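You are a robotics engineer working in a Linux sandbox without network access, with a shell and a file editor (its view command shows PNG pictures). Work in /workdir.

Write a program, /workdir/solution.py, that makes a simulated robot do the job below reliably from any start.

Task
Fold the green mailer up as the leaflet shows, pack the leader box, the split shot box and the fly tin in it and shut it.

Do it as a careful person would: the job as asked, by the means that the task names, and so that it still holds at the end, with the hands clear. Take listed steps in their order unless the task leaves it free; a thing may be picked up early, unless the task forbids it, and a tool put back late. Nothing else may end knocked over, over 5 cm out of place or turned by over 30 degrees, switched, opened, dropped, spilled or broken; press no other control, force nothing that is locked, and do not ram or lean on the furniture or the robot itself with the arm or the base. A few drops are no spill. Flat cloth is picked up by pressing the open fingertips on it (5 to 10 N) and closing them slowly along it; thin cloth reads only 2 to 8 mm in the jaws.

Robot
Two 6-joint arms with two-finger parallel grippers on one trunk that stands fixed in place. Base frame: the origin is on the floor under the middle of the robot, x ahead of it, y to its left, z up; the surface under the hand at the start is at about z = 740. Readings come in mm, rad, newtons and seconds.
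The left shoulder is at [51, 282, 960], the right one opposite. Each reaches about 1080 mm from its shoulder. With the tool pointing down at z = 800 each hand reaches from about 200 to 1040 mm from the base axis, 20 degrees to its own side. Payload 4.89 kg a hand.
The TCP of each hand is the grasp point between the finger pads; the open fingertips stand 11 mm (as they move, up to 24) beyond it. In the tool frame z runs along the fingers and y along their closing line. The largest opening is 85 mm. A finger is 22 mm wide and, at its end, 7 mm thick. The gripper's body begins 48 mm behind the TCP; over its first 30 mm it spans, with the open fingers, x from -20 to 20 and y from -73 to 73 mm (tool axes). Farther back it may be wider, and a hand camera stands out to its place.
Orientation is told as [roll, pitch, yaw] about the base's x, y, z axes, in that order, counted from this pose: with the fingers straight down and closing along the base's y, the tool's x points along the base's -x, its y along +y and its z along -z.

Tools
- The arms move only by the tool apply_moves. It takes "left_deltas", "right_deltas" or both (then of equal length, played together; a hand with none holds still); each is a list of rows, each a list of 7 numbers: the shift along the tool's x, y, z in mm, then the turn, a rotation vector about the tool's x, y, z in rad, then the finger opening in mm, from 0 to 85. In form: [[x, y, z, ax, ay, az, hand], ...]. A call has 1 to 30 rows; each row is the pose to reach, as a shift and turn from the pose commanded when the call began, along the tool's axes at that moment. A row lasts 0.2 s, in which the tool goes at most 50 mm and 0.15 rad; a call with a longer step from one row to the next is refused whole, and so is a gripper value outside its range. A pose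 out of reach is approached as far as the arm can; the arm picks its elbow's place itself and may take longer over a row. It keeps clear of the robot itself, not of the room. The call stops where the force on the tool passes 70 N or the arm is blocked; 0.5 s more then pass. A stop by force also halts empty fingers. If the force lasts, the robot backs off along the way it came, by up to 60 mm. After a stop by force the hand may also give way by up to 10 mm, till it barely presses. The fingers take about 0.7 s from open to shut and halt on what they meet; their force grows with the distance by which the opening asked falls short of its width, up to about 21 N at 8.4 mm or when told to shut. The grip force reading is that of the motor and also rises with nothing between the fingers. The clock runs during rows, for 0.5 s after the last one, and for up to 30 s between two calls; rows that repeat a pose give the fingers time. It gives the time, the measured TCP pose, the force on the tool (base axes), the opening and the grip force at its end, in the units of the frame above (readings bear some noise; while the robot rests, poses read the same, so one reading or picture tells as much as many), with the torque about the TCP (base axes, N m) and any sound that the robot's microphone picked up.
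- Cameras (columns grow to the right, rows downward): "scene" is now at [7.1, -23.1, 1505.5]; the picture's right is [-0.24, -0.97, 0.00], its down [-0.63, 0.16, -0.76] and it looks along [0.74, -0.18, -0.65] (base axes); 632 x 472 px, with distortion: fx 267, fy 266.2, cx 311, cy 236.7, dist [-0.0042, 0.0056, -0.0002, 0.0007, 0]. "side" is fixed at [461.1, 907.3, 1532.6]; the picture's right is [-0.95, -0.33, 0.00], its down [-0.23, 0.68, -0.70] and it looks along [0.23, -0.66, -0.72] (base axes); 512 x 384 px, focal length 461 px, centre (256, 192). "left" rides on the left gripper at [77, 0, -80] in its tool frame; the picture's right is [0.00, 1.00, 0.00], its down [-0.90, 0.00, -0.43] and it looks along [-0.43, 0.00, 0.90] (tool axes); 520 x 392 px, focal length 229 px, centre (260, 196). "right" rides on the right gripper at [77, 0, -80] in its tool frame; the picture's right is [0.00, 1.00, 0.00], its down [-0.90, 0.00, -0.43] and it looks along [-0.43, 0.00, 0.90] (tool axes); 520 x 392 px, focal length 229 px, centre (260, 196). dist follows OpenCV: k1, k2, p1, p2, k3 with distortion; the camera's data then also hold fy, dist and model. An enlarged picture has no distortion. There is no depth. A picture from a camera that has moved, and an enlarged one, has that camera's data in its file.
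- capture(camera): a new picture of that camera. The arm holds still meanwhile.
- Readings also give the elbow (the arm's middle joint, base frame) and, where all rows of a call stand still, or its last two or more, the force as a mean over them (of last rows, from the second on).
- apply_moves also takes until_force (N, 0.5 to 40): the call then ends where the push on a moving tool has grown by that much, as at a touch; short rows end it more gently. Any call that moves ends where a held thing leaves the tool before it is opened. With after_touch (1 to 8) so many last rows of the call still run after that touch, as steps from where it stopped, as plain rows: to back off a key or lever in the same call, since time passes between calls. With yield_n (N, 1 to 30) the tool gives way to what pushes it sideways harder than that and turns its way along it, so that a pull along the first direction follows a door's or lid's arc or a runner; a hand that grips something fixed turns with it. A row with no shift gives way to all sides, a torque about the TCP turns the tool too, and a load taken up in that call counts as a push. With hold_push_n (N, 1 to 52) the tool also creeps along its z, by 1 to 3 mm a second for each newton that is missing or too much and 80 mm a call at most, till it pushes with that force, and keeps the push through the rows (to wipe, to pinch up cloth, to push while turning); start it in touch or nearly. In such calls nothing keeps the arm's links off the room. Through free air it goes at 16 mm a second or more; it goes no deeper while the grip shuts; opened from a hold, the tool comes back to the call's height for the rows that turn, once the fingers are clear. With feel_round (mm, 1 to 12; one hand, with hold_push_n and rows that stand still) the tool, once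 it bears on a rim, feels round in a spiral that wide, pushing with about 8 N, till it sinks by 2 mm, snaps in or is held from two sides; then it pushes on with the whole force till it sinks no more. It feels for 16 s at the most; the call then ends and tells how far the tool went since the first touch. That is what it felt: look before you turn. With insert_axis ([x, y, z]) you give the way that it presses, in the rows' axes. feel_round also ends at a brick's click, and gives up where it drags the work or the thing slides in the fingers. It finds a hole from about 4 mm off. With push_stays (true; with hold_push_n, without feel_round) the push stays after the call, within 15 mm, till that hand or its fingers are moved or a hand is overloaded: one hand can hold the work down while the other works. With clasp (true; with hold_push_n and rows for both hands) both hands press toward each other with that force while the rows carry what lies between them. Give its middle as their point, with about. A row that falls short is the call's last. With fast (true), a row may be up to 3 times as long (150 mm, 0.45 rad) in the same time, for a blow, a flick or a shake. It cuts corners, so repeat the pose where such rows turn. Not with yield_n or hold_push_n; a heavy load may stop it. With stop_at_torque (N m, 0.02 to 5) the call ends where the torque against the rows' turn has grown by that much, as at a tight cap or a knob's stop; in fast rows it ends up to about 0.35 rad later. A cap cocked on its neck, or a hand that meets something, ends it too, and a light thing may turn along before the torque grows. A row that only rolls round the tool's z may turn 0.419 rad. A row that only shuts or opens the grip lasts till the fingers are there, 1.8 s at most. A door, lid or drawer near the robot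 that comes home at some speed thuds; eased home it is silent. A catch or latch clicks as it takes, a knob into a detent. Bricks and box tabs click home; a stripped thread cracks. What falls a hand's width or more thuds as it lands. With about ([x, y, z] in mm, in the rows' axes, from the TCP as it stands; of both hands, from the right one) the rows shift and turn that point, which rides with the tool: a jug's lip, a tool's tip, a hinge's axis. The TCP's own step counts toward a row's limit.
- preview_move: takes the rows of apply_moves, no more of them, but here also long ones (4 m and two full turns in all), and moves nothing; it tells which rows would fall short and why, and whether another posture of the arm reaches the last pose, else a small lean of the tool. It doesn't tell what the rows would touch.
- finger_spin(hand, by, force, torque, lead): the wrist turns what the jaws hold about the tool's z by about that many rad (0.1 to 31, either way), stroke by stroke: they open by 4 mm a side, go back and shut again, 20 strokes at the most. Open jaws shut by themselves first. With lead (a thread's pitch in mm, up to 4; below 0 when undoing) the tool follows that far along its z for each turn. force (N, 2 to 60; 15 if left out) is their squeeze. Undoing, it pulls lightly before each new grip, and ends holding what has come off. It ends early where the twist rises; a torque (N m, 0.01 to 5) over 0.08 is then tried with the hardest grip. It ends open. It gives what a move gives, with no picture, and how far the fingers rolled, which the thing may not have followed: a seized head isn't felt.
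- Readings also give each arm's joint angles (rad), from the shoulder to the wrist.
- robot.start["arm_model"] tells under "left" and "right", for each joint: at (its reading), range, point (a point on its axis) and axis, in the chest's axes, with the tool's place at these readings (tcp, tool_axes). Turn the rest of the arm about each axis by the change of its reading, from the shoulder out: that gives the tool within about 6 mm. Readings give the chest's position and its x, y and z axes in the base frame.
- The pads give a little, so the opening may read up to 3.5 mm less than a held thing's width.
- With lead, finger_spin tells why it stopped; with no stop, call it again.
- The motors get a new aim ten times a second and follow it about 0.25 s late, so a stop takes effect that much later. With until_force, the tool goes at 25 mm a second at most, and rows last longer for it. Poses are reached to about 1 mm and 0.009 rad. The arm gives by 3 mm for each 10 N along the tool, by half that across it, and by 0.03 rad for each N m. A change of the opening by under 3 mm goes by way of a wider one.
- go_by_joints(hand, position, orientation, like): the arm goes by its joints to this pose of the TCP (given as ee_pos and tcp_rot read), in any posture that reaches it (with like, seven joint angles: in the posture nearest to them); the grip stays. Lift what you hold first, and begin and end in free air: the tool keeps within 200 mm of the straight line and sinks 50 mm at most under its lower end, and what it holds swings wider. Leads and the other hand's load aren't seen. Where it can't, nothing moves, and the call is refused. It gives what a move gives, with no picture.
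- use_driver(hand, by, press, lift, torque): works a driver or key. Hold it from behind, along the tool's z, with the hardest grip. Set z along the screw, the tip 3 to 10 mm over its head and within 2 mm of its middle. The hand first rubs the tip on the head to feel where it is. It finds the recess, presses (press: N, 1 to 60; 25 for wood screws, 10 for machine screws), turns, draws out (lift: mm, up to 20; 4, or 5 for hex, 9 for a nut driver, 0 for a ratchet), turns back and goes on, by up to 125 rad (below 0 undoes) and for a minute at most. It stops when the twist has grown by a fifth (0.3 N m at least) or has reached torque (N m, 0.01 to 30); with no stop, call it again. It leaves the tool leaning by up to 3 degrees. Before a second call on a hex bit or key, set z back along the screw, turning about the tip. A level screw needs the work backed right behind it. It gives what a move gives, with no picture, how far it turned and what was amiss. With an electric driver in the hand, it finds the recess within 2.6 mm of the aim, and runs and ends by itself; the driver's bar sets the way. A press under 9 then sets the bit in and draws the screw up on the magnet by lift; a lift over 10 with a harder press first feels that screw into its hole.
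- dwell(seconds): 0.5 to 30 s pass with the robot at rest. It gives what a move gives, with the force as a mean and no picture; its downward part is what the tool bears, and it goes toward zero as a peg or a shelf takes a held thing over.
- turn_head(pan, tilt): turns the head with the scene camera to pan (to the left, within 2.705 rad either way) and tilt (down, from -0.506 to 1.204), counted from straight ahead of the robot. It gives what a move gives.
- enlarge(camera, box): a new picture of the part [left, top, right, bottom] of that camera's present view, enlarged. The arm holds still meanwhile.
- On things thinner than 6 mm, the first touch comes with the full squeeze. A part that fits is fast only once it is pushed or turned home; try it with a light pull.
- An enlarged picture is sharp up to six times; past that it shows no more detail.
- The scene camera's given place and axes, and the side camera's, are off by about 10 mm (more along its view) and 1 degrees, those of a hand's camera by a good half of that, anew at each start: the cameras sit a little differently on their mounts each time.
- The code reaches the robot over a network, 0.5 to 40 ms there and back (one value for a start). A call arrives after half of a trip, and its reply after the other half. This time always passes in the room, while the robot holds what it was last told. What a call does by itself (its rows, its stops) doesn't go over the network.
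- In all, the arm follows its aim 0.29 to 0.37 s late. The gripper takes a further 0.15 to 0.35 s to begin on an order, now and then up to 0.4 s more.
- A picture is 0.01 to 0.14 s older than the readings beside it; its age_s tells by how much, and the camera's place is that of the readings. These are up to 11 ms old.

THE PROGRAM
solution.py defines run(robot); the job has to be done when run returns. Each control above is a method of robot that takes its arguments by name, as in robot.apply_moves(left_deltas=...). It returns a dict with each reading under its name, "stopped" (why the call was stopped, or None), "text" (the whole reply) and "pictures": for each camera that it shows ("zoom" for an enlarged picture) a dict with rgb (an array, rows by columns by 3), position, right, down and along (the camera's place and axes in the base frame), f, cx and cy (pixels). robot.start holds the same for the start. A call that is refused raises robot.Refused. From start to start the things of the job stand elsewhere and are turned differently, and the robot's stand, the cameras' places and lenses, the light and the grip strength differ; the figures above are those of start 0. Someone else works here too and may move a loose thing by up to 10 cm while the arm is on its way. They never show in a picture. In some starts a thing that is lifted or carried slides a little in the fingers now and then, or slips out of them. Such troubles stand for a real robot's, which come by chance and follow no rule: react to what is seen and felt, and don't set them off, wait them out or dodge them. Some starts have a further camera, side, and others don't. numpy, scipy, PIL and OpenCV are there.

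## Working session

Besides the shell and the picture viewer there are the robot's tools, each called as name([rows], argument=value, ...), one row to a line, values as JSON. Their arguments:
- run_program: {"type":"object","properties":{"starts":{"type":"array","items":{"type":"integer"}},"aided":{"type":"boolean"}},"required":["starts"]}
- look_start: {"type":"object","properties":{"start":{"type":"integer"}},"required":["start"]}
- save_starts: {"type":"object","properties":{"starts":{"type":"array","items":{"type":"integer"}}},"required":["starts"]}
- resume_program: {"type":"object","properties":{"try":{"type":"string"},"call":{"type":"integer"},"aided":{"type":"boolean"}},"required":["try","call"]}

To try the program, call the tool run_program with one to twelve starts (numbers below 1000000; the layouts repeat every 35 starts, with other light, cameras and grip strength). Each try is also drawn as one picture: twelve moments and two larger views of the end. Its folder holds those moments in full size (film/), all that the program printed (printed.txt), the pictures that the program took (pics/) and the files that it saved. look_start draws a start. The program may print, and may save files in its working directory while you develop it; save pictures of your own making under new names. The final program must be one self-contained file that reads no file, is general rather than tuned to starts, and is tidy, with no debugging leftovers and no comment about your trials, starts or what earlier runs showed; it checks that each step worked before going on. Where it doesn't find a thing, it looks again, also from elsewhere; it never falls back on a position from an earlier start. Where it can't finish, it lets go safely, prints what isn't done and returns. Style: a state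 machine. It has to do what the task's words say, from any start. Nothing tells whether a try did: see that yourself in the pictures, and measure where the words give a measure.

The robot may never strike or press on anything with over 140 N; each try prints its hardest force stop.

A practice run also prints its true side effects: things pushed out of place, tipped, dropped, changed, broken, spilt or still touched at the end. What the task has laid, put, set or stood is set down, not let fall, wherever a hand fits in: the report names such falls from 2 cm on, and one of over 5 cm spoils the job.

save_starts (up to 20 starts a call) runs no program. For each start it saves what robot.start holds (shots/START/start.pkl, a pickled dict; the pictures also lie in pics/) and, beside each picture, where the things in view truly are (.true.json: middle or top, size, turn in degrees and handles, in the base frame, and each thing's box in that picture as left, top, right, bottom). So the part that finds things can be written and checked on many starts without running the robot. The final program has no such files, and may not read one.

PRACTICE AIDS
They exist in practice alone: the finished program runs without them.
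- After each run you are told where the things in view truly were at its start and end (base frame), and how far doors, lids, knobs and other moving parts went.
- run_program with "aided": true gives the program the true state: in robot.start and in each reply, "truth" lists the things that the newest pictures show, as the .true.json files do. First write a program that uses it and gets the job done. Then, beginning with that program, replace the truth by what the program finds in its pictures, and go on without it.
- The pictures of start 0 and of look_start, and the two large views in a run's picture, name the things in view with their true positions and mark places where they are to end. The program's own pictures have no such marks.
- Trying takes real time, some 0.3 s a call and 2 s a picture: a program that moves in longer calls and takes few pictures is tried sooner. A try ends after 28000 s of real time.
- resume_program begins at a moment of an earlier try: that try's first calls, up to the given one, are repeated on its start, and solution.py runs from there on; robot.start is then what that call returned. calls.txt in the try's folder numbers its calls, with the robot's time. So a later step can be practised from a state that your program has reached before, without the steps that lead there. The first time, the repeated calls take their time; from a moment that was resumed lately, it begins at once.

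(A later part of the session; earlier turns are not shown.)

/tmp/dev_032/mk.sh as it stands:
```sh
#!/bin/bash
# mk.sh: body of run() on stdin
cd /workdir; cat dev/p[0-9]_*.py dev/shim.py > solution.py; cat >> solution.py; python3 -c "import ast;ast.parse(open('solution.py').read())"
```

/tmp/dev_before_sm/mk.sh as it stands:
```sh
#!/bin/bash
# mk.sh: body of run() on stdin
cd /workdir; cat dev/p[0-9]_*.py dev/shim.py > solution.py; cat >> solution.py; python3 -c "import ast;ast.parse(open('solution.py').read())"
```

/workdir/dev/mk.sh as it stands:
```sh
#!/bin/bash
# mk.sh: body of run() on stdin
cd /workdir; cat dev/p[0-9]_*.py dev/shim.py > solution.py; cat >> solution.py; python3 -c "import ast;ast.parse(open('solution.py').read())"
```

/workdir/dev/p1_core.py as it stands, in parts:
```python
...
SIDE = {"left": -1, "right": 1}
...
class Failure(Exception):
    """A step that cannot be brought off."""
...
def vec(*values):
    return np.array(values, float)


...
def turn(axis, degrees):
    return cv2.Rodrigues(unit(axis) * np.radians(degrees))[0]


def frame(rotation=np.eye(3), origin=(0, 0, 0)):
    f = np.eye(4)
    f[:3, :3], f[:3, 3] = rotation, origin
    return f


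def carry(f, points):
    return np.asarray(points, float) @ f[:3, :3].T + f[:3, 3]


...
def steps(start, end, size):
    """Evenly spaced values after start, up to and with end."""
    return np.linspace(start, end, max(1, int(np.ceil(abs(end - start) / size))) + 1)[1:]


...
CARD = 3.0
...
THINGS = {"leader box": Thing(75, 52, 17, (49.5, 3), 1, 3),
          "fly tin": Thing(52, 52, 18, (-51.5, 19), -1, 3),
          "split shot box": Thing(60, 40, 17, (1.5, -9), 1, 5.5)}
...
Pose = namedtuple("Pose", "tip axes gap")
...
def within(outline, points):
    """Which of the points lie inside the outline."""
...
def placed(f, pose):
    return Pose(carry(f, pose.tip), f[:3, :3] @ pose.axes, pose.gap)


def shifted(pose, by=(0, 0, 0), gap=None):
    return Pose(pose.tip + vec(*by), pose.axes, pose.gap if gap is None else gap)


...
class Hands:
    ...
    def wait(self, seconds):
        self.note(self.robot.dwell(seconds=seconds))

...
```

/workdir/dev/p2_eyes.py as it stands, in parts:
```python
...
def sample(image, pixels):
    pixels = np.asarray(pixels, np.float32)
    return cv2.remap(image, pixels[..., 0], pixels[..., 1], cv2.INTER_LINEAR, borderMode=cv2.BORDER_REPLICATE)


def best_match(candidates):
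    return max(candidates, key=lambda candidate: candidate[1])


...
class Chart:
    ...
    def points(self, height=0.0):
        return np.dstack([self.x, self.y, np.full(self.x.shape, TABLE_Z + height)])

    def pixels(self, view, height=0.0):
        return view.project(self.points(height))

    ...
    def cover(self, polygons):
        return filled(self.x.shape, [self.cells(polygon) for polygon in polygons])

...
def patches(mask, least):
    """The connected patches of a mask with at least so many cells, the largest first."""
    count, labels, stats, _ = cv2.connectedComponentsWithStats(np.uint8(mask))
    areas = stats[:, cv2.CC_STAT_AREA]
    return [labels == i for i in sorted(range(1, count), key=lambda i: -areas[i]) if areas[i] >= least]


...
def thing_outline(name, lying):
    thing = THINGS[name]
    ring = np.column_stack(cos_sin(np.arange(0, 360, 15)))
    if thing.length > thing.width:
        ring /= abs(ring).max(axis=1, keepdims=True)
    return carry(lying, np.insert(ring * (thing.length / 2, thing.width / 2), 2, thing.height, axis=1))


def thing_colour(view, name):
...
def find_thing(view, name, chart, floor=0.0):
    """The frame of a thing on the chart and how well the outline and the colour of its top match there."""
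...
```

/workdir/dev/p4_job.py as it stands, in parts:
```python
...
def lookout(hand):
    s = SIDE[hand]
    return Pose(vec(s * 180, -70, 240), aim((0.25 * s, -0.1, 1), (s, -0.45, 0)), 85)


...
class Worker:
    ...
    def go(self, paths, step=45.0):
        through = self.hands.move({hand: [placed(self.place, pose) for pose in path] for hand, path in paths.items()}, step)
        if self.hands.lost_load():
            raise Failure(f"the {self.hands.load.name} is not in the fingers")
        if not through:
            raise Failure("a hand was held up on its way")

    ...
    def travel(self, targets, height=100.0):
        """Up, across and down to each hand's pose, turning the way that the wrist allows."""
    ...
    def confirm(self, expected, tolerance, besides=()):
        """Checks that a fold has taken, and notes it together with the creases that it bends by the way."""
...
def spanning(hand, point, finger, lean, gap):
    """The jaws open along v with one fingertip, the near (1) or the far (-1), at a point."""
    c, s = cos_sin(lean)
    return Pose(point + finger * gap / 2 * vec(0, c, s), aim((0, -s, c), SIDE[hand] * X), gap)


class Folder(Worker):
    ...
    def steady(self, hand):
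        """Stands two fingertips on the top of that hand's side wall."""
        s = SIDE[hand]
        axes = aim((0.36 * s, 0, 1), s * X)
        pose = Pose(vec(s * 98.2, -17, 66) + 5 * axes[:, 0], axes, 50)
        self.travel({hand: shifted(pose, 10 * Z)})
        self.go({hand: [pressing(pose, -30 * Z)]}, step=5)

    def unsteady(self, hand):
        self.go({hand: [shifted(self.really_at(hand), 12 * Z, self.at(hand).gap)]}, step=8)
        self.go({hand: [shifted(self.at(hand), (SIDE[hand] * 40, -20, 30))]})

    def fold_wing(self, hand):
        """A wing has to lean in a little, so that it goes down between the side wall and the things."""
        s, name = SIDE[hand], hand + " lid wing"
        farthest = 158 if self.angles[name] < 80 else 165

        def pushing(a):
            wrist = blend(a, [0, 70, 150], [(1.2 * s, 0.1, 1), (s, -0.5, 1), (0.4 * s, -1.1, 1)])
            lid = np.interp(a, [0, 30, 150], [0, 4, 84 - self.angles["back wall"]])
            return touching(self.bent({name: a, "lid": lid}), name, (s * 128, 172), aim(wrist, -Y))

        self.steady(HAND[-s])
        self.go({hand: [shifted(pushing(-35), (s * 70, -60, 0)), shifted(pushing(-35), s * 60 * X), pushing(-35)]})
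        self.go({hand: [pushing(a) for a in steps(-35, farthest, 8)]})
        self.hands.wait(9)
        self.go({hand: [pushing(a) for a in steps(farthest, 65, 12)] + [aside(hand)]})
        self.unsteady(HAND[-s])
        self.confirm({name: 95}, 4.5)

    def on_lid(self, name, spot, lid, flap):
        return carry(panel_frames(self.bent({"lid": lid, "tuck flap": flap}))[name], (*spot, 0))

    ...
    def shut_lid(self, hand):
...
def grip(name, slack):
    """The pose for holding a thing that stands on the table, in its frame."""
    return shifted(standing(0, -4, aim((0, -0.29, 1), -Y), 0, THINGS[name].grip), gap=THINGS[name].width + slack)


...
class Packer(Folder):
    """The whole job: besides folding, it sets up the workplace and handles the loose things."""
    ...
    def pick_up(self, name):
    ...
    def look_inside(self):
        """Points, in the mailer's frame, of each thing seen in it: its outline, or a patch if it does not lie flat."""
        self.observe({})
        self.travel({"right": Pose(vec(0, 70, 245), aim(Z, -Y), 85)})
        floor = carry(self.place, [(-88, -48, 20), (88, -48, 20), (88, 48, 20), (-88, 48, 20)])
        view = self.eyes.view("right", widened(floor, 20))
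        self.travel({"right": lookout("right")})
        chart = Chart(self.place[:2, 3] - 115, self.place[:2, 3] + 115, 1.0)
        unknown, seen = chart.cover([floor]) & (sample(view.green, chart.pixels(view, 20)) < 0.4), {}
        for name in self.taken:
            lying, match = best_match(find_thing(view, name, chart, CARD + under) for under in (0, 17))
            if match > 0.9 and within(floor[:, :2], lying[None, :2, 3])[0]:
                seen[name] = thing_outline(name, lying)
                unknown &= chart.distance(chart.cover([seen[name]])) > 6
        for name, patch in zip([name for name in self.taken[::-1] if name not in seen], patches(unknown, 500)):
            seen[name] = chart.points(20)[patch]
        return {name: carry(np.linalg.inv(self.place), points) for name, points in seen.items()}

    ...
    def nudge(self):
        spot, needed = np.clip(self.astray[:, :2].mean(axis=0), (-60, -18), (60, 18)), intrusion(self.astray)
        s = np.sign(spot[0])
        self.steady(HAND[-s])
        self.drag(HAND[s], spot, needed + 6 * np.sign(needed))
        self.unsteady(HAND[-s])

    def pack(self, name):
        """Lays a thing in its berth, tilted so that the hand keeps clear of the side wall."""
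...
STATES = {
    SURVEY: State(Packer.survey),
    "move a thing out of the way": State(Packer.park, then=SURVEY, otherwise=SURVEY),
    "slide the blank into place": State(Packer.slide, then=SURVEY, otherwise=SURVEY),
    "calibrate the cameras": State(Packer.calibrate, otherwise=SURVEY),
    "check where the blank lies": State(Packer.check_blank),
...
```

resume_program(try="042_start80", call=247, aided=true)

```text
start 80: the program ran to its end; ended at 683 s after 63 calls; force stops 0; side effects: none; picture: runs/044_start80/film.png
truly, at the start (base frame, mm): green mailer middle [653.0, -237.0, 741.0], turned -43.0 degrees; leader box middle [485.0, -360.0, 748.0], turned 27.0 degrees; green mailer inside top [656.0, -234.0, 743.0], turned -43.0 degrees; split shot box middle [600.0, -468.0, 748.0], turned 31.0 degrees; fly tin middle [537.0, 67.0, 749.0], turned 178.0 degrees; green mailer left lid wing middle [683.0, -41.0, 741.0], turned to 0.0 degrees (shut 90.0, open 0.0); green mailer left back ear middle [621.0, -97.0, 741.0], turned to 0.0 degrees (shut 90.0, open 0.0); green mailer lid middle [764.0, -115.0, 741.0], turned to -0.0 degrees (shut 90.0, open 0.0); green mailer left wall top middle [531.0, -125.0, 741.0], turned to -0.0 degrees (shut 90.0, open 0.0); green mailer left inner wall middle [506.0, -102.0, 741.0], turned to -0.0 degrees (shut 90.0, open 0.0); green mailer left outer wall middle [557.0, -149.0, 741.0], turned to -0.0 degrees (shut 90.0, open 0.0); green mailer tuck flap middle [817.0, -58.0, 741.0], turned to -0.0 degrees (shut 90.0, open 0.0); green mailer back wall middle [709.0, -175.0, 741.0], turned to -0.0 degrees (shut 90.0, open 0.0); green mailer left front ear middle [511.0, -217.0, 741.0],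 turned to -0.0 degrees (shut 90.0, open 0.0); green mailer right lid wing middle [845.0, -190.0, 741.0], turned to 0.0 degrees (shut 90.0, open 0.0); green mailer right back ear middle [795.0, -256.0, 741.0], turned to 0.0 degrees (shut 90.0, open 0.0)
truly, at the end (base frame, mm): green mailer middle [562.0, -2.0, 741.0], turned -88.0 degrees; leader box middle [565.0, -56.0, 751.0], turned 0.0 degrees; green mailer inside top [566.0, -2.0, 743.0], turned -88.0 degrees; split shot box middle [553.0, -4.0, 751.0], turned 1.0 degrees; fly tin middle [579.0, 48.0, 752.0], turned 172.0 degrees; green mailer left lid wing middle [619.0, 109.0, 854.0], turned to 1.2 degrees (shut 90.0, open 0.0); green mailer right lid wing middle [626.0, -111.0, 854.0], turned to 0.0 degrees (shut 90.0, open 0.0); green mailer right wall top middle [565.0, -98.0, 804.0], turned to 93.2 degrees (shut 90.0, open 0.0); green mailer left wall top middle [559.0, 93.0, 804.0], turned to 93.1 degrees (shut 90.0, open 0.0); green mailer tuck flap middle [629.0, 0.0, 932.0], turned to -0.0 degrees (shut 90.0, open 0.0); green mailer right front ear middle [533.0, -98.0, 774.0], turned to 89.4 degrees (shut 90.0, open 0.0); green mailer left front ear middle [527.0, 92.0, 774.0], turned to 89.4 degrees (shut 90.0, open 0.0); green mailer right outer wall middle [565.0, -101.0, 773.0], turned to 89.5 degrees (shut 90.0, open 0.0); green mailer left outer wall middle [559.0, 96.0, 773.0], turned to 89.5 degrees (shut 90.0, open 0.0); green mailer right inner wall middle [565.0, -94.0, 773.0], turned to 86.2 degrees (shut 90.0, open 0.0); green mailer left inner wall middle [559.0, 89.0, 773.0], turned to 86.2 degrees (shut 90.0, open 0.0)
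truly, parts that move: green mailer left lid wing turns from 90 (shut) to 0 (open) degrees: 0 at the start, 0 to 1.2 on the way, 1.2 at the end; green mailer left back ear turns from 90 (shut) to 0 (open) degrees: 0 at the start, 0 to 89.4 on the way, 89.4 at the end; green mailer lid turns from 90 (shut) to 0 (open) degrees: -0 at the start, -0 to 1.1 on the way, 1 at the end; green mailer left wall top turns from 90 (shut) to 0 (open) degrees: -0 at the start, -0 to 93.1 on the way, 93.1 at the end; green mailer left inner wall turns from 90 (shut) to 0 (open) degrees: -0 at the start, -0 to 86.2 on the way, 86.2 at the end; green mailer left outer wall turns from 90 (shut) to 0 (open) degrees: -0 at the start, -0 to 89.5 on the way, 89.5 at the end; green mailer tuck flap turns from 90 (shut) to 0 (open) degrees: -0 at the start, -0 to -0 on the way, -0 at the end; green mailer back wall turns from 90 (shut) to 0 (open) degrees: -0 at the start, -0 to 84.6 on the way, 84.6 at the end
```

```bash
cd /workdir; d=$(ls -d runs/044*); cat $d/log.txt | cut -c1-170 | grep -v "g[0-9]* | *$" | grep -v "close"
```

```text
 1 capture | M=(562,-2,-88,0) fly=(537,341,749,-171,0) lea=(485,-360,748,27,0) lfe=89 liw=86 low=90 lwt=93 rfe=89 riw=86 row=90 rwt=93 spl=(600,-468,748,31,0)
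== pack the leader box call 250
 251 t581 R(355,-94,103.1)g78 | F=85 lbe=89
 256 t590 R(356,-93,10.1)g51 | lea=(483,-360,753,26,0)
 257 t591 R(357,-92,32.5)g51 | lea=(484,-360,776,26,0)
 258 t593 R(248,-41,104.7)g51 | lea=(532,-250,847,2,17) rbe=89
 259 t595 R(28,-5,103.1)g51 | B=85 lea=(28,-2,106,2,17)
 260 t598 R(46,-1,39.5)g51 | lea=(45,2,42,2,17)
 261 t600 R(46,-1,18.5)g40 | lea=(54,2,11,0,0)
== check the packing call 263
>>  saw 0.91 [562.  -2. -88.] [-0.4  0.3 -0.1] F=85 B=84 low=88 lwt=93 liw=87 lfe=91 lbe=89 row=89 rwt=92 riw=87 rfe=91 rbe=89
>>  inside lea[52.  1.]
== pack the fly tin call 270
 276 t623 L(-343,-19,6.3)g52 | fly=(536,341,751,-171,0)
 277 t625 L(-342,-18,30.0)g52 | fly=(537,340,775,-171,0)
 278 t626 L(-251,-39,100.5)g52 | fly=(519,246,846,171,17)
 279 t629 L(-31,8,101.1)g52 | fly=(-29,11,106,171,17)
 280 t631 L(-49,15,37.1)g52 | fly=(-47,19,42,171,17)
 281 t633 L(-48,15,17.6)g52 | fly=(-47,19,23,171,17)
 282 t634 L(-48,15,16.1)g58 | fly=(-50,19,12,172,0)
== check the packing call 283
>>  saw 0.93 [562.  -2. -88.] [-0.5  0.3 -0.1]
>>  inside lea[53.  1.] fly[-50.  19.]
== pack the split shot box call 290
 297 t661 R(468,21,34.2)g40 | spl=(600,-468,773,31,0)
 298 t663 R(250,-41,102.2)g40 | spl=(533,-254,841,1,17)
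 299 t666 R(-23,-19,102.7)g40 | spl=(-21,-15,99,1,17)
 300 t668 R(-3,-13,41.0)g40 | spl=(-2,-9,37,1,17)
 301 t670 R(-2,-13,22.7)g40 | spl=(-1,-9,18,1,17) stopped in row 7 (right hand): the force on the tool changed by as much as was asked; the 
 302 t671 R(-2,-12,21.2)g46 | spl=(1,-9,11,1,0)
== check the packing call 303
>>  saw 0.92 [562.  -2. -88.] [-0.5  0.4 -0.1]
>>  inside lea[53.  1.] fly[-50.  19.] spl[ 1. -8.]
== fold the right lid wing call 310
```

```bash
cd /workdir && cat > dev/x3.py <<'E'
RESUME='/workdir/runs/042_start80/job247.pkl'
def laid_pose(name):
    thing = THINGS[name]
    edge = vec(-thing.high_side * thing.width / 2, 0, 0)
    tilt = turn(Y, -17 * thing.high_side)
    return placed(frame(tilt, vec(*thing.berth, CARD + 0.5) + edge - tilt @ edge), grip(name, -12))
def dropping(j,name):
    if not DROPS.get(name): return Packer.pack(j,name)
    at=DROPS[name].pop(0)
    if name not in j.taken: j.taken.append(name)
    hand=j.pick_up(name); l=laid_pose(name); ax=turn(Z,at[3])@l.axes; at=at[:3]
    j.travel({hand: Pose(vec(SIDE[hand] * 250, -40, 100), ax, l.gap)}, height=25)
    j.travel({hand: Pose(vec(*at), ax, l.gap)}); j.hands.load=None
    j.go({hand:[Pose(vec(*at), ax, l.gap+30)]*5}); raise Failure('dropped for the test')
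for n in THINGS: STATES['pack the '+n]=STATES['pack the '+n]._replace(action=dropping)
E
(cat dev/x3.py; echo "DROPS={'leader box':[(62,-12,103,10)],'fly tin':[(-112,-20,103,0),(-62,-25,90,0)],'split shot box':[(110,-15,103,0),(60,-10,103,0)]}") | dev/mk.sh
```

```text
(no output)
```

resume_program(try="042_start80", call=247, aided=true)

```text
start 80: the program ran to its end; ended at 959 s after 194 calls; force stops 0; side effects: order leaders was dropped, not set down; order shot was dropped, not set down; order flies was dropped, not set down; leader box was let fall 8 cm into its place; split shot box was let fall 9 cm into its place; fly tin was let fall 9 cm into its place; picture: runs/045_start80/film.png
truly, at the start (base frame, mm): green mailer middle [653.0, -237.0, 741.0], turned -43.0 degrees; leader box middle [485.0, -360.0, 748.0], turned 27.0 degrees; green mailer inside top [656.0, -234.0, 743.0], turned -43.0 degrees; split shot box middle [600.0, -468.0, 748.0], turned 31.0 degrees; fly tin middle [537.0, 67.0, 749.0], turned 178.0 degrees; green mailer left lid wing middle [683.0, -41.0, 741.0], turned to 0.0 degrees (shut 90.0, open 0.0); green mailer left back ear middle [621.0, -97.0, 741.0], turned to 0.0 degrees (shut 90.0, open 0.0); green mailer lid middle [764.0, -115.0, 741.0], turned to -0.0 degrees (shut 90.0, open 0.0); green mailer left wall top middle [531.0, -125.0, 741.0], turned to -0.0 degrees (shut 90.0, open 0.0); green mailer left inner wall middle [506.0, -102.0, 741.0], turned to -0.0 degrees (shut 90.0, open 0.0); green mailer left outer wall middle [557.0, -149.0, 741.0], turned to -0.0 degrees (shut 90.0, open 0.0); green mailer tuck flap middle [817.0, -58.0, 741.0], turned to -0.0 degrees (shut 90.0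, open 0.0); green mailer back wall middle [709.0, -175.0, 741.0], turned to -0.0 degrees (shut 90.0, open 0.0); green mailer left front ear middle [511.0, -217.0, 741.0], turned to -0.0 degrees (shut 90.0, open 0.0); green mailer right lid wing middle [845.0, -190.0, 741.0], turned to 0.0 degrees (shut 90.0, open 0.0); green mailer right back ear middle [795.0, -256.0, 741.0], turned to 0.0 degrees (shut 90.0, open 0.0)
truly, at the end (base frame, mm): green mailer middle [573.0, -3.0, 741.0], turned -88.0 degrees; leader box middle [574.0, -49.0, 769.0], turned 11.0 degrees; green mailer inside top [577.0, -3.0, 743.0], turned -88.0 degrees; split shot box middle [563.0, -140.0, 748.0], turned 16.0 degrees; fly tin middle [526.0, 254.0, 749.0], turned -138.0 degrees; green mailer right wall top middle [577.0, -98.0, 804.0], turned to 92.7 degrees (shut 90.0, open 0.0); green mailer left wall top middle [569.0, 92.0, 804.0], turned to 90.5 degrees (shut 90.0, open 0.0)
truly, parts that move: green mailer left lid wing turns from 90 (shut) to 0 (open) degrees: 0 at the start, 0 to 167.7 on the way, 98.8 at the end; green mailer left back ear turns from 90 (shut) to 0 (open) degrees: 0 at the start, 0 to 91.2 on the way, 89.5 at the end; green mailer lid turns from 90 (shut) to 0 (open) degrees: -0 at the start, -3.5 to 91.4 on the way, 91.4 at the end; green mailer left wall top turns from 90 (shut) to 0 (open) degrees: -0 at the start, -0 to 93.1 on the way, 90.5 at the end; green mailer left inner wall turns from 90 (shut) to 0 (open) degrees: -0 at the start, -0 to 88.8 on the way, 88.8 at the end; green mailer left outer wall turns from 90 (shut) to 0 (open) degrees: -0 at the start, -0 to 90.5 on the way, 89.6 at the end; green mailer tuck flap turns from 90 (shut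) to 0 (open) degrees: -0 at the start, -0.9 to 111.4 on the way, 88.1 at the end; green mailer back wall turns from 90 (shut) to 0 (open) degrees: -0 at the start, -0 to 91.2 on the way, 91.2 at the end
Could not pack the leader box: dropped for the test.
Could not pack the fly tin: dropped for the test.
Could not pack the split shot box: dropped for the test.
The mailer is folded, packed and shut.
```

```bash
cd /workdir; d=$(ls -d runs/045*); cat $d/log.txt | cut -c1-140 | grep -v "g[0-9]* | *$" | grep -v "saw"
```

```text
 1 capture | M=(562,-2,-88,0) fly=(537,341,749,-171,0) lea=(485,-360,748,27,0) lfe=89 liw=86 low=90 lwt=93 rfe=89 riw=86 row=90 rwt=93 spl=(
== pack the leader box call 250
 251 t581 R(355,-94,103.4)g78 | F=85 lbe=89
>>  close lea 160 1 [ 0.5  0.9 -1. ]
>>  close lea 70 0 [ 0.5  0.9 -1. ]
 256 t590 R(355,-92,9.8)g51 | lea=(483,-359,753,26,0)
 257 t591 R(356,-92,32.5)g51 | lea=(483,-360,775,26,0)
 258 t593 R(248,-41,105.1)g51 | lea=(532,-250,848,12,17) rbe=89
 259 t595 R(63,-12,106.8)g51 | B=85 lea=(61,-10,109,12,17)
 260 t597 R(63,-11,104.4)g70 | lea=(47,-12,29,10,90)
>> FAIL pack the leader box : dropped for the test
== check the packing call 265
>>  inside lea~[50. -9.][0.  5.8]
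== nudge a packed thing call 272
 274 t617 L(-102,-16,63.5)g55 fL(-5,-4,34) | 
 276 t623 fL(-1,-2,5) R(49,-9,55.7)g0 |  stopped in row 13 (right hand): the force on the tool changed by as much as was asked; the
 277 t625 R(49,0,55.9)g0 fR(1,-2,8) | lea=(47,-9,29,10,90)
== check the packing call 280
>>  inside lea~[50. -7.][0.  5.7]
== nudge a packed thing call 287
 289 t644 L(-101,-17,63.4)g54 fL(-2,-5,32) | M=(564,-3,-89,0)
 291 t651 fL(-2,-2,4) R(49,-8,56.3)g0 |  stopped in row 12 (right hand): the force on the tool changed by as much as was asked; the
 292 t652 R(48,2,55.5)g0 fR(1,-4,10) | lea=(46,-6,29,10,90)
== check the packing call 295
>>  inside lea~[49. -5.][0.  4.8]
== nudge a packed thing call 302
 304 t672 L(-102,-16,63.5)g54 fL(-4,-5,32) | 
 305 t675 R(48,-5,84.2)g0 | M=(566,-3,-88,0) lfe=91
 306 t678 fL(-1,1,3) R(47,-5,56.5)g0 |  stopped in row 12 (right hand): the force on the tool changed by as much as was asked; the
 307 t679 R(47,5,55.8)g0 fR(1,-4,7) | lea=(46,-2,29,11,90)
 309 t682 L(-102,-17,75.2)g50 | lfe=89
== check the packing call 310
>>  inside lea~[49. -2.][0.  1.9]
== nudge a packed thing call 317
 319 t698 L(-101,-15,63.5)g54 fL(-2,-3,32) | 
 321 t704 fL(-2,-0,4) R(48,-1,56.4)g0 |  stopped in row 12 (right hand): the force on the tool changed by as much as was asked; the
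 322 t705 R(48,4,55.9)g0 fR(0,-5,8) | M=(568,-4,-88,0)
 323 t707 R(49,4,145.6)g0 | lea=(46,0,29,11,90)
== check the packing call 325
>>  inside lea~[49.  1.]
== pack the fly tin call 332
>>  close fly 160 7 [-0.2 -1.  -0. ]
>>  close fly 70 0 [-0.2 -1.  -0. ]
 338 t728 L(-346,-22,7.0)g52 | fly=(535,342,753,-171,1)
 339 t730 L(-347,-21,30.0)g52 | fly=(535,342,775,-171,1)
 340 t732 L(-250,-39,102.0)g52 | fly=(522,243,847,172,17)
 341 t734 L(-111,-18,102.6)g52 | fly=(548,105,847,172,17)
 342 t735 L(-113,-18,100.5)g70 | fly=(526,254,749,-138,0)
>> FAIL pack the fly tin : dropped for the test
== check the packing call 347
>>  inside fly~[49.  1.]
== pack the split shot box call 354
>>  close spl 160 6 [ 5.5  1.4 -1. ]
>>  close spl 70 5 [0.5 0.9 1. ]
 360 t763 R(466,9,9.3)g40 | spl=(600,-468,751,32,0)
 361 t765 R(466,9,33.0)g40 | spl=(600,-468,774,32,0)
 362 t767 R(249,-40,102.2)g40 | spl=(541,-255,843,2,17)
 363 t769 R(109,-17,104.0)g40 | spl=(109,-14,105,2,17)
 364 t770 R(109,-16,103.0)g58 | spl=(563,-140,748,16,180)
>> FAIL pack the split shot box : dropped for the test
== check the packing call 369
>>  inside spl~[49.  1.]
== fold the right lid wing call 376
 378 t791 L(-102,-15,63.1)g54 fL(-5,-3,31) | lbe=91 lfe=91
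 380 t802 R(51,38,113.7)g0 fR(-0,-2,1) | lid=-2 rlw=155
 381 t811 | 
 382 t815 R(218,-50,128.7)g0 | rlw=92
 383 t816 L(-103,-16,67.0)g50 | M=(569,-6,-88,0) lbe=89 lfe=89 stopped in row 4 (left hand): HELD
== fold the left lid wing call 389
 391 t828 R(99,-17,64.3)g54 fR(1,-4,29) | 
 393 t838 L(-54,38,114.2)g0 | lid=-4 liw=88 llw=168
 394 t847 | M=(571,-5,-88,0) llw=166
 395 t851 L(-221,-51,130.5)g0 | B=90 lid=-2 llw=99
 396 t852 R(100,-17,70.5)g50 |  stopped in row 4 (right hand): HELD
== fold the tuck flap call 402
 404 t863 R(100,-17,63.9)g54 fR(4,-4,30) | 
 407 t869 L(-10,48,200.9)g2 fL(1,2,2) | lid=2
 408 t874 L(-10,21,174.0)g3 fL(-1,-3,3) | B=88 T=76 lid=0
 409 t878 | 
 410 t880 L(-10,14,151.4)g50 fL(-0,-1,2) | T=71 lid=4
 411 t884 L(-10,-0,140.4)g50 fL(3,0,5) | T=110
 412 t891 | 
 413 t894 L(-10,12,219.4)g51 | T=65 lid=2
 415 t897 R(100,-19,68.9)g50 |  stopped in row 4 (right hand): HELD
== shut the lid call 421
 423 t907 R(102,-17,63.4)g54 fR(3,-3,30) | 
 425 t912 L(-11,53,155.2)g57 fL(-0,-1,4) | T=108
 426 t920 L(-10,-23,74.3)g48 fL(1,-2,7) | F=87 T=110 lid=68 lwt=91 rbe=91 rfe=91
 427 t922 L(-10,-33,78.3)g54 | T=101 lid=72
 428 t924 L(-10,-42,81.1)g66 | M=(573,-3,-88,0)
 429 t926 L(-9,-44,60.6)g67 fL(-0,-1,4) | T=88 lid=91
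 430 t939 | 
 432 t943 L(-182,-73,239.3)g85 | B=91
 433 t944 R(102,-19,66.4)g50 | rfe=89 stopped in row 4 (right hand): HELD
 436 t952 | 
== take the hands away call 440
>> END 958.6
```

```bash
cd /workdir && for d in runs/042_*; do echo -n "$(basename $d): "; for h in right left; do k=${h:0:1}lw; sed -n "/== fold the $h lid/,/== fold the \(left lid\|tuck\)/p" $d/log.txt | grep -oE "$k=[0-9/]+" | tr '\n' ' '; echo -n " | "; done; echo; done
python3 - <<'E'
p='/workdir/dev/p4_job.py'; s=open(p).read()
a=s.index("        unknown, seen = chart.cover"); b=s.index("        return {name: carry(np.linalg.inv")
s=s[:a]+'''        unexplained, seen = chart.cover([floor]), {}
        for name in self.taken:
            lying, match = best_match(find_thing(view, name, chart, CARD + under) for under in (0, 17))
            colour = cv2.blur(sample(np.float32(thing_colour(view, name)), chart.pixels(view, 20)), (7, 7))
            coloured = patches(unexplained & (colour > 0.4), 500)
            if match > 0.9 and within(floor[:, :2], lying[None, :2, 3])[0]:
                seen[name] = thing_outline(name, lying)
            elif coloured:
                seen[name] = chart.points(20)[coloured[0]]
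            else:
                continue
            unexplained &= ~chart.cover([cv2.convexHull(np.float32(seen[name][:, :2]))[:, 0]])
'''+s[b:]
s=s.replace("needed + 6 * np.sign(needed)","2 * needed + 8 * np.sign(needed)")
open(p,'w').write(s)
E
ls runs/045_start80 | grep job | tr '\n' ' '; sed -n 366,371p runs/045_start80/calls.txt; wc -l runs/045_start80/calls.txt
```

```text
042_start102: rlw=157 rlw=94 rlw=95  | llw=163 llw=96 llw=95  | 
042_start37: rlw=160 rlw=94 rlw=95  | llw=168 llw=166 llw=99 llw=97  | 
042_start73: rlw=164 rlw=162 rlw=96 rlw=95  | llw=159 llw=94 llw=94  | 
042_start75: rlw=162 rlw=96 rlw=95  | llw=159 llw=95 llw=95  | 
042_start77: rlw=162 rlw=96 rlw=95  | llw=166 llw=98 llw=97  | 
042_start79: rlw=159 rlw=94 rlw=96  | llw=168 llw=166 llw=99 llw=96  | 
042_start80: rlw=163 rlw=97 rlw=95  | llw=164 llw=162 llw=96 llw=96  | 
042_start84: rlw=157 rlw=94 rlw=94  | llw=157 llw=93 llw=94  | 
042_start87: rlw=163 rlw=161 rlw=96 rlw=95  | llw=164 llw=97 llw=97  | 
042_start89: rlw=164 rlw=97 rlw=96  | llw=165 llw=163 llw=97 llw=97  | 
job250.pkl job265.pkl job272.pkl job280.pkl job287.pkl job295.pkl job302.pkl job310.pkl job317.pkl job325.pkl job332.pkl job347.pkl job354.pkl job369.pkl job376.pkl job389.pkl job402.pkl job421.pkl job440.pkl 366 776.8 s apply_moves
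367 776.8 s enlarge
368 776.9 s enlarge
369 776.9 s enlarge
370 778.6 s apply_moves
371 778.6 s enlarge
441 runs/045_start80/calls.txt
```

```bash
cd /workdir && sed -i 's/farthest = 158 if self.angles\[name\] < 80 else 165/farthest = 156 if self.angles[name] < 80 else 163/' dev/p4_job.py && (cat dev/x3.py; echo "DROPS={'leader box':[(62,-12,103,10)],'fly tin':[(-108,-20,90,0),(-62,-25,90,0)],'split shot box':[(110,-15,103,0),(60,-10,103,0)]}") | dev/mk.sh
```

```text
(no output)
```

resume_program(try="042_start80", call=247, aided=true)

```text
start 80: the program ran to its end; ended at 1012 s after 224 calls; force stops 0; side effects: order leaders was dropped, not set down; order shot was dropped, not set down; order flies was dropped, not set down; leader box was let fall 10 cm into its place; split shot box was let fall 8 cm into its place; fly tin was let fall 8 cm into its place; picture: runs/046_start80/film.png
truly, at the start (base frame, mm): green mailer middle [653.0, -237.0, 741.0], turned -43.0 degrees; leader box middle [485.0, -360.0, 748.0], turned 27.0 degrees; green mailer inside top [656.0, -234.0, 743.0], turned -43.0 degrees; split shot box middle [600.0, -468.0, 748.0], turned 31.0 degrees; fly tin middle [537.0, 67.0, 749.0], turned 178.0 degrees; green mailer left lid wing middle [683.0, -41.0, 741.0], turned to 0.0 degrees (shut 90.0, open 0.0); green mailer left back ear middle [621.0, -97.0, 741.0], turned to 0.0 degrees (shut 90.0, open 0.0); green mailer lid middle [764.0, -115.0, 741.0], turned to -0.0 degrees (shut 90.0, open 0.0); green mailer left wall top middle [531.0, -125.0, 741.0], turned to -0.0 degrees (shut 90.0, open 0.0); green mailer left inner wall middle [506.0, -102.0, 741.0], turned to -0.0 degrees (shut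 90.0, open 0.0); green mailer left outer wall middle [557.0, -149.0, 741.0], turned to -0.0 degrees (shut 90.0, open 0.0); green mailer tuck flap middle [817.0, -58.0, 741.0], turned to -0.0 degrees (shut 90.0, open 0.0); green mailer back wall middle [709.0, -175.0, 741.0], turned to -0.0 degrees (shut 90.0, open 0.0); green mailer left front ear middle [511.0, -217.0, 741.0], turned to -0.0 degrees (shut 90.0, open 0.0); green mailer right lid wing middle [845.0, -190.0, 741.0], turned to 0.0 degrees (shut 90.0, open 0.0); green mailer right back ear middle [795.0, -256.0, 741.0], turned to 0.0 degrees (shut 90.0, open 0.0)
truly, at the end (base frame, mm): green mailer middle [569.0, -2.0, 741.0], turned -88.0 degrees; leader box middle [566.0, -5.0, 751.0], turned 5.0 degrees; green mailer inside top [573.0, -2.0, 743.0], turned -88.0 degrees; split shot box middle [566.0, -52.0, 751.0], turned 5.0 degrees; fly tin middle [558.0, 46.0, 752.0], turned 158.0 degrees; green mailer right wall top middle [572.0, -97.0, 804.0], turned to 92.5 degrees (shut 90.0, open 0.0); green mailer left wall top middle [565.0, 93.0, 804.0], turned to 91.1 degrees (shut 90.0, open 0.0)
truly, parts that move: green mailer left lid wing turns from 90 (shut) to 0 (open) degrees: 0 at the start, -1.4 to 162.6 on the way, 95.6 at the end; green mailer left back ear turns from 90 (shut) to 0 (open) degrees: 0 at the start, 0 to 90.4 on the way, 89.4 at the end; green mailer lid turns from 90 (shut) to 0 (open) degrees: -0 at the start, -3 to 91.4 on the way, 91.3 at the end; green mailer left wall top turns from 90 (shut) to 0 (open) degrees: -0 at the start, -0 to 93.1 on the way, 91.1 at the end; green mailer left inner wall turns from 90 (shut) to 0 (open) degrees: -0 at the start, -0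 to 88.2 on the way, 88.2 at the end; green mailer left outer wall turns from 90 (shut) to 0 (open) degrees: -0 at the start, -0 to 90.4 on the way, 89.6 at the end; green mailer tuck flap turns from 90 (shut) to 0 (open) degrees: -0 at the start, -0.9 to 116.1 on the way, 88.1 at the end; green mailer back wall turns from 90 (shut) to 0 (open) degrees: -0 at the start, -0 to 91.2 on the way, 91.2 at the end
Could not pack the leader box: dropped for the test.
Could not pack the fly tin: dropped for the test.
Could not pack the fly tin: dropped for the test.
Could not pack the split shot box: the split shot box is not in the fingers.
Could not pack the split shot box: dropped for the test.
The mailer is folded, packed and shut.
```

```bash
cd /workdir; d=$(ls -d runs/046*); sed '/== fold the right lid/,$d' $d/log.txt | cut -c1-110 | grep -v "g[0-9]* | *$" | grep -v "saw" | grep -vE ",(7[57][0-9]|84[0-9]),-?[0-9]+,(0|17|1)\)$"
```

```text
 1 capture | M=(562,-2,-88,0) fly=(537,341,749,-171,0) lea=(485,-360,748,27,0) lfe=89 liw=86 low=90 lwt=93 rfe
== pack the leader box call 250
 251 t581 R(355,-94,103.1)g78 | F=85 lbe=89
>>  close lea 160 1 [ 0.5  0.9 -1. ]
>>  close lea 70 1 [0. 0. 1.]
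 258 t593 R(248,-41,104.6)g51 | lea=(532,-250,847,11,18) rbe=89
 259 t595 R(63,-12,106.9)g51 | B=85 lea=(62,-10,109,11,18)
 260 t597 R(63,-12,104.3)g70 | lea=(14,-12,11,3,180)
>> FAIL pack the leader box : dropped for the test
== check the packing call 265
>>  inside lea[ 14. -11.][0.  6.9]
== nudge a packed thing call 272
 274 t617 L(-101,-16,63.3)g55 fL(-5,-4,34) | 
 276 t626 fL(-2,-3,4) R(13,-12,20.9)g0 |  stopped in row 25 (right hand): the force on the tool changed by as 
 277 t628 R(11,7,20.7)g0 fR(1,-6,9) | M=(564,-3,-88,0) lea=(13,-3,11,3,180)
== check the packing call 280
>>  inside lea[12. -1.]
== pack the fly tin call 287
>>  close fly 160 8 [ 0.  0. -0.]
>>  close fly 70 1 [ 1.  -0.2 -0. ]
 296 t657 L(-107,-20,88.7)g52 | fly=(-106,-17,92,171,17)
 297 t658 L(-108,-20,87.4)g70 | fly=(536,253,749,171,0)
>> FAIL pack the fly tin : dropped for the test
== check the packing call 302
>>  inside lea[13. -2.]
== pack the fly tin call 309
>>  close fly 160 2 [ 0.2 -1.   0. ]
>>  close fly 70 0 [ 0.2 -1.   0. ]
 320 t690 L(-62,-26,90.6)g53 | fly=(-61,-22,93,163,17)
 321 t692 L(-62,-25,87.7)g70 | fly=(-61,-20,12,160,0)
>> FAIL pack the fly tin : dropped for the test
== check the packing call 326
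>>  inside lea[13. -2.] fly[-62. -19.][7.1 2.2]
== nudge a packed thing call 333
 335 t712 R(100,-16,64.0)g54 fR(5,-4,30) | 
 337 t720 L(-60,-17,21.4)g0 fR(1,0,3) |  stopped in row 23 (left hand): the force on the tool changed by as mu
 338 t722 L(-39,-6,21.4)g0 fL(-4,-1,10) | fly=(-40,-8,12,160,0)
== check the packing call 341
>>  inside lea[13. -1.] fly[-41.  -8.]
== pack the split shot box call 348
>>  close spl 160 6 [ 5.   0.5 -1. ]
>>  close spl 70 4 [ 0.5  0.9 -1. ]
 355 t751 R(467,19,31.5)g28 | spl=(597,-469,748,32,0)
>> FAIL pack the split shot box : the split shot box is not in the fingers
== check the packing call 360
>>  inside lea[13. -1.] fly[-41.  -8.]
== pack the split shot box call 367
>>  close spl 160 7 [6.4 0.7 0. ]
>>  close spl 70 6 [0.5 0.8 0. ]
 378 t791 R(58,-10,101.3)g40 | spl=(57,-7,103,2,17)
 379 t793 R(58,-9,100.2)g58 | spl=(61,-6,11,5,0)
>> FAIL pack the split shot box : dropped for the test
== check the packing call 384
>>  inside lea[12. -2.] fly[-41.  -8.] spl[61. -6.][-2.6  0. ]
== nudge a packed thing call 391
 393 t814 L(-101,-16,64.0)g54 fL(-2,-4,26) | 
 395 t822 fL(-1,-2,3) R(59,-5,21.4)g0 |  stopped in row 23 (right hand): the force on the tool changed by as m
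 396 t824 R(46,-3,21.4)g0 fR(5,-2,9) | fly=(-48,-8,12,158,0) lea=(4,-3,11,5,180) spl=(50,-4,11,5,0)
== check the packing call 399
>>  inside lea[ 3. -3.] fly[-49.  -8.] spl[49. -4.]
```

```bash
cd /workdir && (cat dev/x3.py; cat <<'E'
DROPS={'leader box':[(108,-15,90,0)],'split shot box':[(135,10,90,40)]}
ONCE=[1]
def missing(j,hand):
    if not ONCE: return Packer.shut_lid(j,hand)
    ONCE.pop(); j.steady('right')
    def P(a): return spanning(hand,j.on_lid('lid',(-10,195),a,0),-1,-10,0)
    j.travel({hand:shifted(P(0),(0,25,0))},height=235); j.go({hand:[shifted(P(a),(0,7,0)) for a in steps(0,88,4)]},step=8); j.hands.wait(12)
    j.travel({hand:lookout(hand)},height=230); j.unsteady('right'); j.hands.wait(5)
    j.confirm({"lid": 91, "tuck flap": 88}, 6, {"back wall": 91})
STATES['shut the lid']=STATES['shut the lid']._replace(action=missing)
E
) | dev/mk.sh
```

```text
(no output)
```

resume_program(try="042_start80", call=247, aided=true)

```text
start 80: the program ran to its end; ended at 964 s after 182 calls; force stops 0; side effects: none; picture: runs/047_start80/film.png
truly, at the start (base frame, mm): green mailer middle [653.0, -237.0, 741.0], turned -43.0 degrees; leader box middle [485.0, -360.0, 748.0], turned 27.0 degrees; green mailer inside top [656.0, -234.0, 743.0], turned -43.0 degrees; split shot box middle [600.0, -468.0, 748.0], turned 31.0 degrees; fly tin middle [537.0, 67.0, 749.0], turned 178.0 degrees; green mailer left lid wing middle [683.0, -41.0, 741.0], turned to 0.0 degrees (shut 90.0, open 0.0); green mailer left back ear middle [621.0, -97.0, 741.0], turned to 0.0 degrees (shut 90.0, open 0.0); green mailer lid middle [764.0, -115.0, 741.0], turned to -0.0 degrees (shut 90.0, open 0.0); green mailer left wall top middle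 [531.0, -125.0, 741.0], turned to -0.0 degrees (shut 90.0, open 0.0); green mailer left inner wall middle [506.0, -102.0, 741.0], turned to -0.0 degrees (shut 90.0, open 0.0); green mailer left outer wall middle [557.0, -149.0, 741.0], turned to -0.0 degrees (shut 90.0, open 0.0); green mailer tuck flap middle [817.0, -58.0, 741.0], turned to -0.0 degrees (shut 90.0, open 0.0); green mailer back wall middle [709.0, -175.0, 741.0], turned to -0.0 degrees (shut 90.0, open 0.0); green mailer left front ear middle [511.0, -217.0, 741.0], turned to -0.0 degrees (shut 90.0, open 0.0); green mailer right lid wing middle [845.0, -190.0, 741.0], turned to 0.0 degrees (shut 90.0, open 0.0); green mailer right back ear middle [795.0, -256.0, 741.0], turned to 0.0 degrees (shut 90.0, open 0.0)
truly, at the end (base frame, mm): green mailer middle [566.0, -1.0, 741.0], turned -88.0 degrees; leader box middle [570.0, -49.0, 751.0], turned 2.0 degrees; green mailer inside top [570.0, -1.0, 743.0], turned -88.0 degrees; split shot box middle [555.0, -1.0, 751.0], turned 2.0 degrees; fly tin middle [582.0, 50.0, 752.0], turned 172.0 degrees; green mailer right lid wing middle [566.0, -87.0, 817.0], turned to 94.0 degrees (shut 90.0, open 0.0); green mailer left lid wing middle [560.0, 83.0, 817.0], turned to 95.5 degrees (shut 90.0, open 0.0); green mailer right wall top middle [569.0, -96.0, 804.0], turned to 92.5 degrees (shut 90.0, open 0.0); green mailer left wall top middle [562.0, 94.0, 804.0], turned to 91.8 degrees (shut 90.0, open 0.0)
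truly, parts that move: green mailer left lid wing turns from 90 (shut) to 0 (open) degrees: 0 at the start, -1.5 to 161.9 on the way, 95.5 at the end; green mailer left back ear turns from 90 (shut) to 0 (open) degrees: 0 at the start, 0 to 90.4 on the way, 89.4 at the end; green mailer lid turns from 90 (shut) to 0 (open) degrees: -0 at the start, -2.9 to 83.3 on the way, 50.9 at the end; green mailer left wall top turns from 90 (shut) to 0 (open) degrees: -0 at the start, -0 to 93.1 on the way, 91.8 at the end; green mailer left inner wall turns from 90 (shut) to 0 (open) degrees: -0 at the start, -0 to 87.5 on the way, 87.5 at the end; green mailer left outer wall turns from 90 (shut) to 0 (open) degrees: -0 at the start, -0 to 90.4 on the way, 89.6 at the end; green mailer tuck flap turns from 90 (shut) to 0 (open) degrees: -0 at the start, -0.8 to 115.1 on the way, 53.8 at the end; green mailer back wall turns from 90 (shut) to 0 (open) degrees: -0 at the start, -0 to 91.2 on the way, 91.2 at the end
Could not pack the leader box: the leader box is not in the fingers.
Could not pack the split shot box: dropped for the test.
The mailer is folded, packed and shut.
```

```bash
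cd /workdir; d=$(ls -d runs/047*); sed '/== fold the right lid/,/== shut the lid/d' $d/log.txt | cut -c1-120 | grep -v "g[0-9]* | *$" | grep -v "saw.*\]$" | grep -vE ",(7[57][0-9]|84[0-9]),-?[0-9]+,(0|17|1)\)$" | grep -v HELD
```

```text
 1 capture | M=(562,-2,-88,0) fly=(537,341,749,-171,0) lea=(485,-360,748,27,0) lfe=89 liw=86 low=90 lwt=93 rfe=89 riw=86
== pack the leader box call 250
 251 t581 R(354,-94,103.3)g78 | F=85 lbe=89
>>  close lea 160 1 [ 0.5  0.9 -1. ]
>>  close lea 70 0 [ 0.5  0.9 -1. ]
 258 t593 R(248,-41,104.0)g51 | lea=(533,-251,846,1,17) rbe=89
 259 t595 R(109,-15,92.0)g39 | B=85 lea=(551,-140,748,4,0)
>> FAIL pack the leader box : the leader box is not in the fingers
>>  saw 0.90 [562.  -2. -88.] [-0.4  0.3 -0.1] F=85 B=84 low=88 lwt=93 liw=87 lfe=91 lbe=89 row=89 rwt=92 riw=87 rfe=91 
== check the packing call 264
>>  inside
== pack the leader box call 271
 275 t625 R(138,-17,17.7)g0 |  stopped in row 25 (right hand): the force on the tool changed by as much as was asked; th
 276 t631 R(230,-17,18.3)g0 fR(1,-3,12) | lea=(559,-207,760,4,29)
 277 t633 R(230,-17,108.4)g0 | lea=(558,-201,748,4,0)
>>  close lea 160 1 [1.1 0.9 0. ]
>>  close lea 70 1 [0. 0. 0.]
 288 t655 R(27,-8,104.5)g51 | lea=(26,-5,108,2,17)
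 289 t657 R(45,-1,39.9)g51 | lea=(45,3,43,2,17)
 290 t659 R(44,-2,18.5)g51 | lea=(44,2,22,2,17)
 291 t660 R(45,-1,16.7)g58 | lea=(47,2,11,2,0)
== check the packing call 292
>>  inside lea[46.  3.]
== pack the fly tin call 299
>>  close fly 160 7 [-0.2 -1.  -0. ]
>>  close fly 70 1 [ 0.  0. -0.]
 308 t687 L(-27,10,102.8)g52 | fly=(-28,12,102,173,17)
 309 t690 L(-47,16,39.7)g52 | fly=(-48,19,39,173,17)
 310 t692 L(-48,14,19.5)g52 fL(-1,0,2) | fly=(-49,18,19,173,17)
 311 t693 L(-49,15,16.8)g58 | fly=(-49,17,12,173,0)
== check the packing call 312
>>  inside lea[46.  3.] fly[-50.  17.]
== pack the split shot box call 319
>>  close spl 160 6 [ 5.5  1.4 -1. ]
>>  close spl 70 5 [ 0.5  0.9 -1. ]
 328 t724 R(135,8,91.4)g40 | spl=(574,-136,833,42,17)
 329 t725 R(134,9,90.0)g58 | spl=(577,-140,748,38,0)
>> FAIL pack the split shot box : dropped for the test
== check the packing call 334
>>  inside lea[46.  3.] fly[-50.  17.]
== pack the split shot box call 341
 345 t755 R(137,11,19.2)g0 |  stopped in row 24 (right hand): the force on the tool changed by as much as was asked; the
 346 t761 R(228,11,19.3)g0 fR(-3,-0,7) | spl=(580,-230,748,39,0)
>>  close spl 160 5 [ 5.  -0.1  0. ]
>>  close spl 70 5 [-0.  0.  0.]
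 358 t786 R(-22,-19,102.4)g40 | spl=(-23,-16,104,2,17)
 359 t788 R(-2,-14,39.6)g40 | spl=(-3,-12,40,2,17)
 360 t790 R(-2,-14,19.2)g40 | spl=(-3,-11,20,2,17)
 361 t791 R(-2,-14,18.2)g46 | fly=(-51,18,12,172,0) spl=(-1,-11,11,2,0)
== check the packing call 362
>>  inside lea[46.  3.] fly[-51.  19.] spl[ -1. -10.]
 416 t924 R(100,-16,63.9)g54 fR(1,-3,32) | 
 418 t932 L(-10,-23,73.6)g0 fL(0,-3,7) | T=47 lid=83
 419 t944 | M=(566,-1,-88,0) T=45
 420 t948 L(-179,-72,238.1)g85 | B=91 T=54 lid=51
 424 t958 | 
 425 t960 L(-180,-71,240.3)g85 R(178,-70,239.9)g85 | liw=88
>>  saw 0.82 [566.  -1. -88.] [-0.3  0.5  0.1] lid=91/51 T=88/54
== take the hands away call 428
>> END 964.3
```

```bash
cd /workdir && cat dev/ld.py; cat dev/e6.py
```

```text
import pickle,glob,time,sys
exec(open('/workdir/dev/chk.py').read()); np.set_printoptions(precision=1,linewidth=200)
SHORT={'front wall':'F','back wall':'B','lid':'lid','tuck flap':'T'}
def short(n): return SHORT.get(n,''.join(w[0] for w in n.split()))
def perr(m,pl):
    d=np.linalg.inv(pl)@m; return vec(d[0,3],d[1,3],np.degrees(np.arctan2(d[1,0],d[0,0])))
def recs(run): return [pickle.load(open(f,'rb')) for f in sorted(glob.glob(f'/workdir/runs/{run:03d}_*/v*.pkl'))]
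def mkview(r,mounts=None):
    pic=dict(r['pic'],rgb=cv2.imdecode(r['pic']['png'],1)); v=View(r['camera'],pic,r['wood'],r['mounts'] if mounts is None else mounts); v.rgb=pic['rgb']; return v
def truem(r): p=r['pl']; return Mailer(p[0,3],p[1,3],np.degrees(np.arctan2(p[1,0],p[0,0])),r['ang'])
def draw(v,m=None,text=''):
    im=v.rgb.copy()
    if m is not None:
        w,_,px,out=m.edges(v)
        if len(w):
            for p,c in zip(px,edge_search(v,px,out,1.5)[1]): cv2.circle(im,tuple(np.int32(p*16).tolist()),24,(255,255,255) if c>.3 else (255,0,255),-1,cv2.LINE_AA,4)
    cv2.putText(im,text,(3,16),0,0.55,(0,255,255),1); return im
def sheet(ims,cols,w=420,h=315,out='/workdir/my/a.png'):
    S=np.zeros((h*-(-len(ims)//cols),w*cols,3),np.uint8)
    for k,i in enumerate(ims):
        s=min(w/i.shape[1],h/i.shape[0]); i=cv2.resize(i,None,fx=s,fy=s,interpolation=cv2.INTER_AREA)[:h,:w]; S[k//cols*h:,k%cols*w:][:i.shape[0],:i.shape[1]]=i
    cv2.imwrite(out,S[...,::-1])
import sys; sys.path.insert(0,'/workdir/dev')
import e4
from e4 import *
src=open('/workdir/dev/p2_eyes.py').read(); exec(src[src.index('def follow('):src.index('def locate_mailer(')].replace('+ 0.045','- 1'))
def show(m,r): return ' '.join(f"{short(k)}={m.angles[k]:.0f}/{r['ang'].get(k,0):.0f}" for k in ALL if abs(m.angles[k]-r['ang'].get(k,0))>9.5)
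for st in sys.argv[1:]:
    nominal={}; m=None; print('\n##',st,end=' '); prev=None
    for T in triples(f'/workdir/runs/039_start{st}'):
        r=T[-1]; views=[mkview(x) for x in T]; e=expected(r['tag'])
        if m is None: m=truem(r)
        if st in('42','61','45') and 'pack' in r['tag']: break
        g=[Mailer(m.x,m.y,m.yaw,{**nominal,**e}),m]
        k=follow(g,views,e); m=follow(g[:1],views,()); d=likeness(k,views)-likeness(m,views)
        if d>0.012: print(f"[{r['tag'][6:22]} d={d:.3f}",show(k,r),end='] ')
        if d>0.045: m=k
        nominal.update({k:v if abs(m.angles[k]-v)<12 else m.angles[k] for k,v in e.items()})
```

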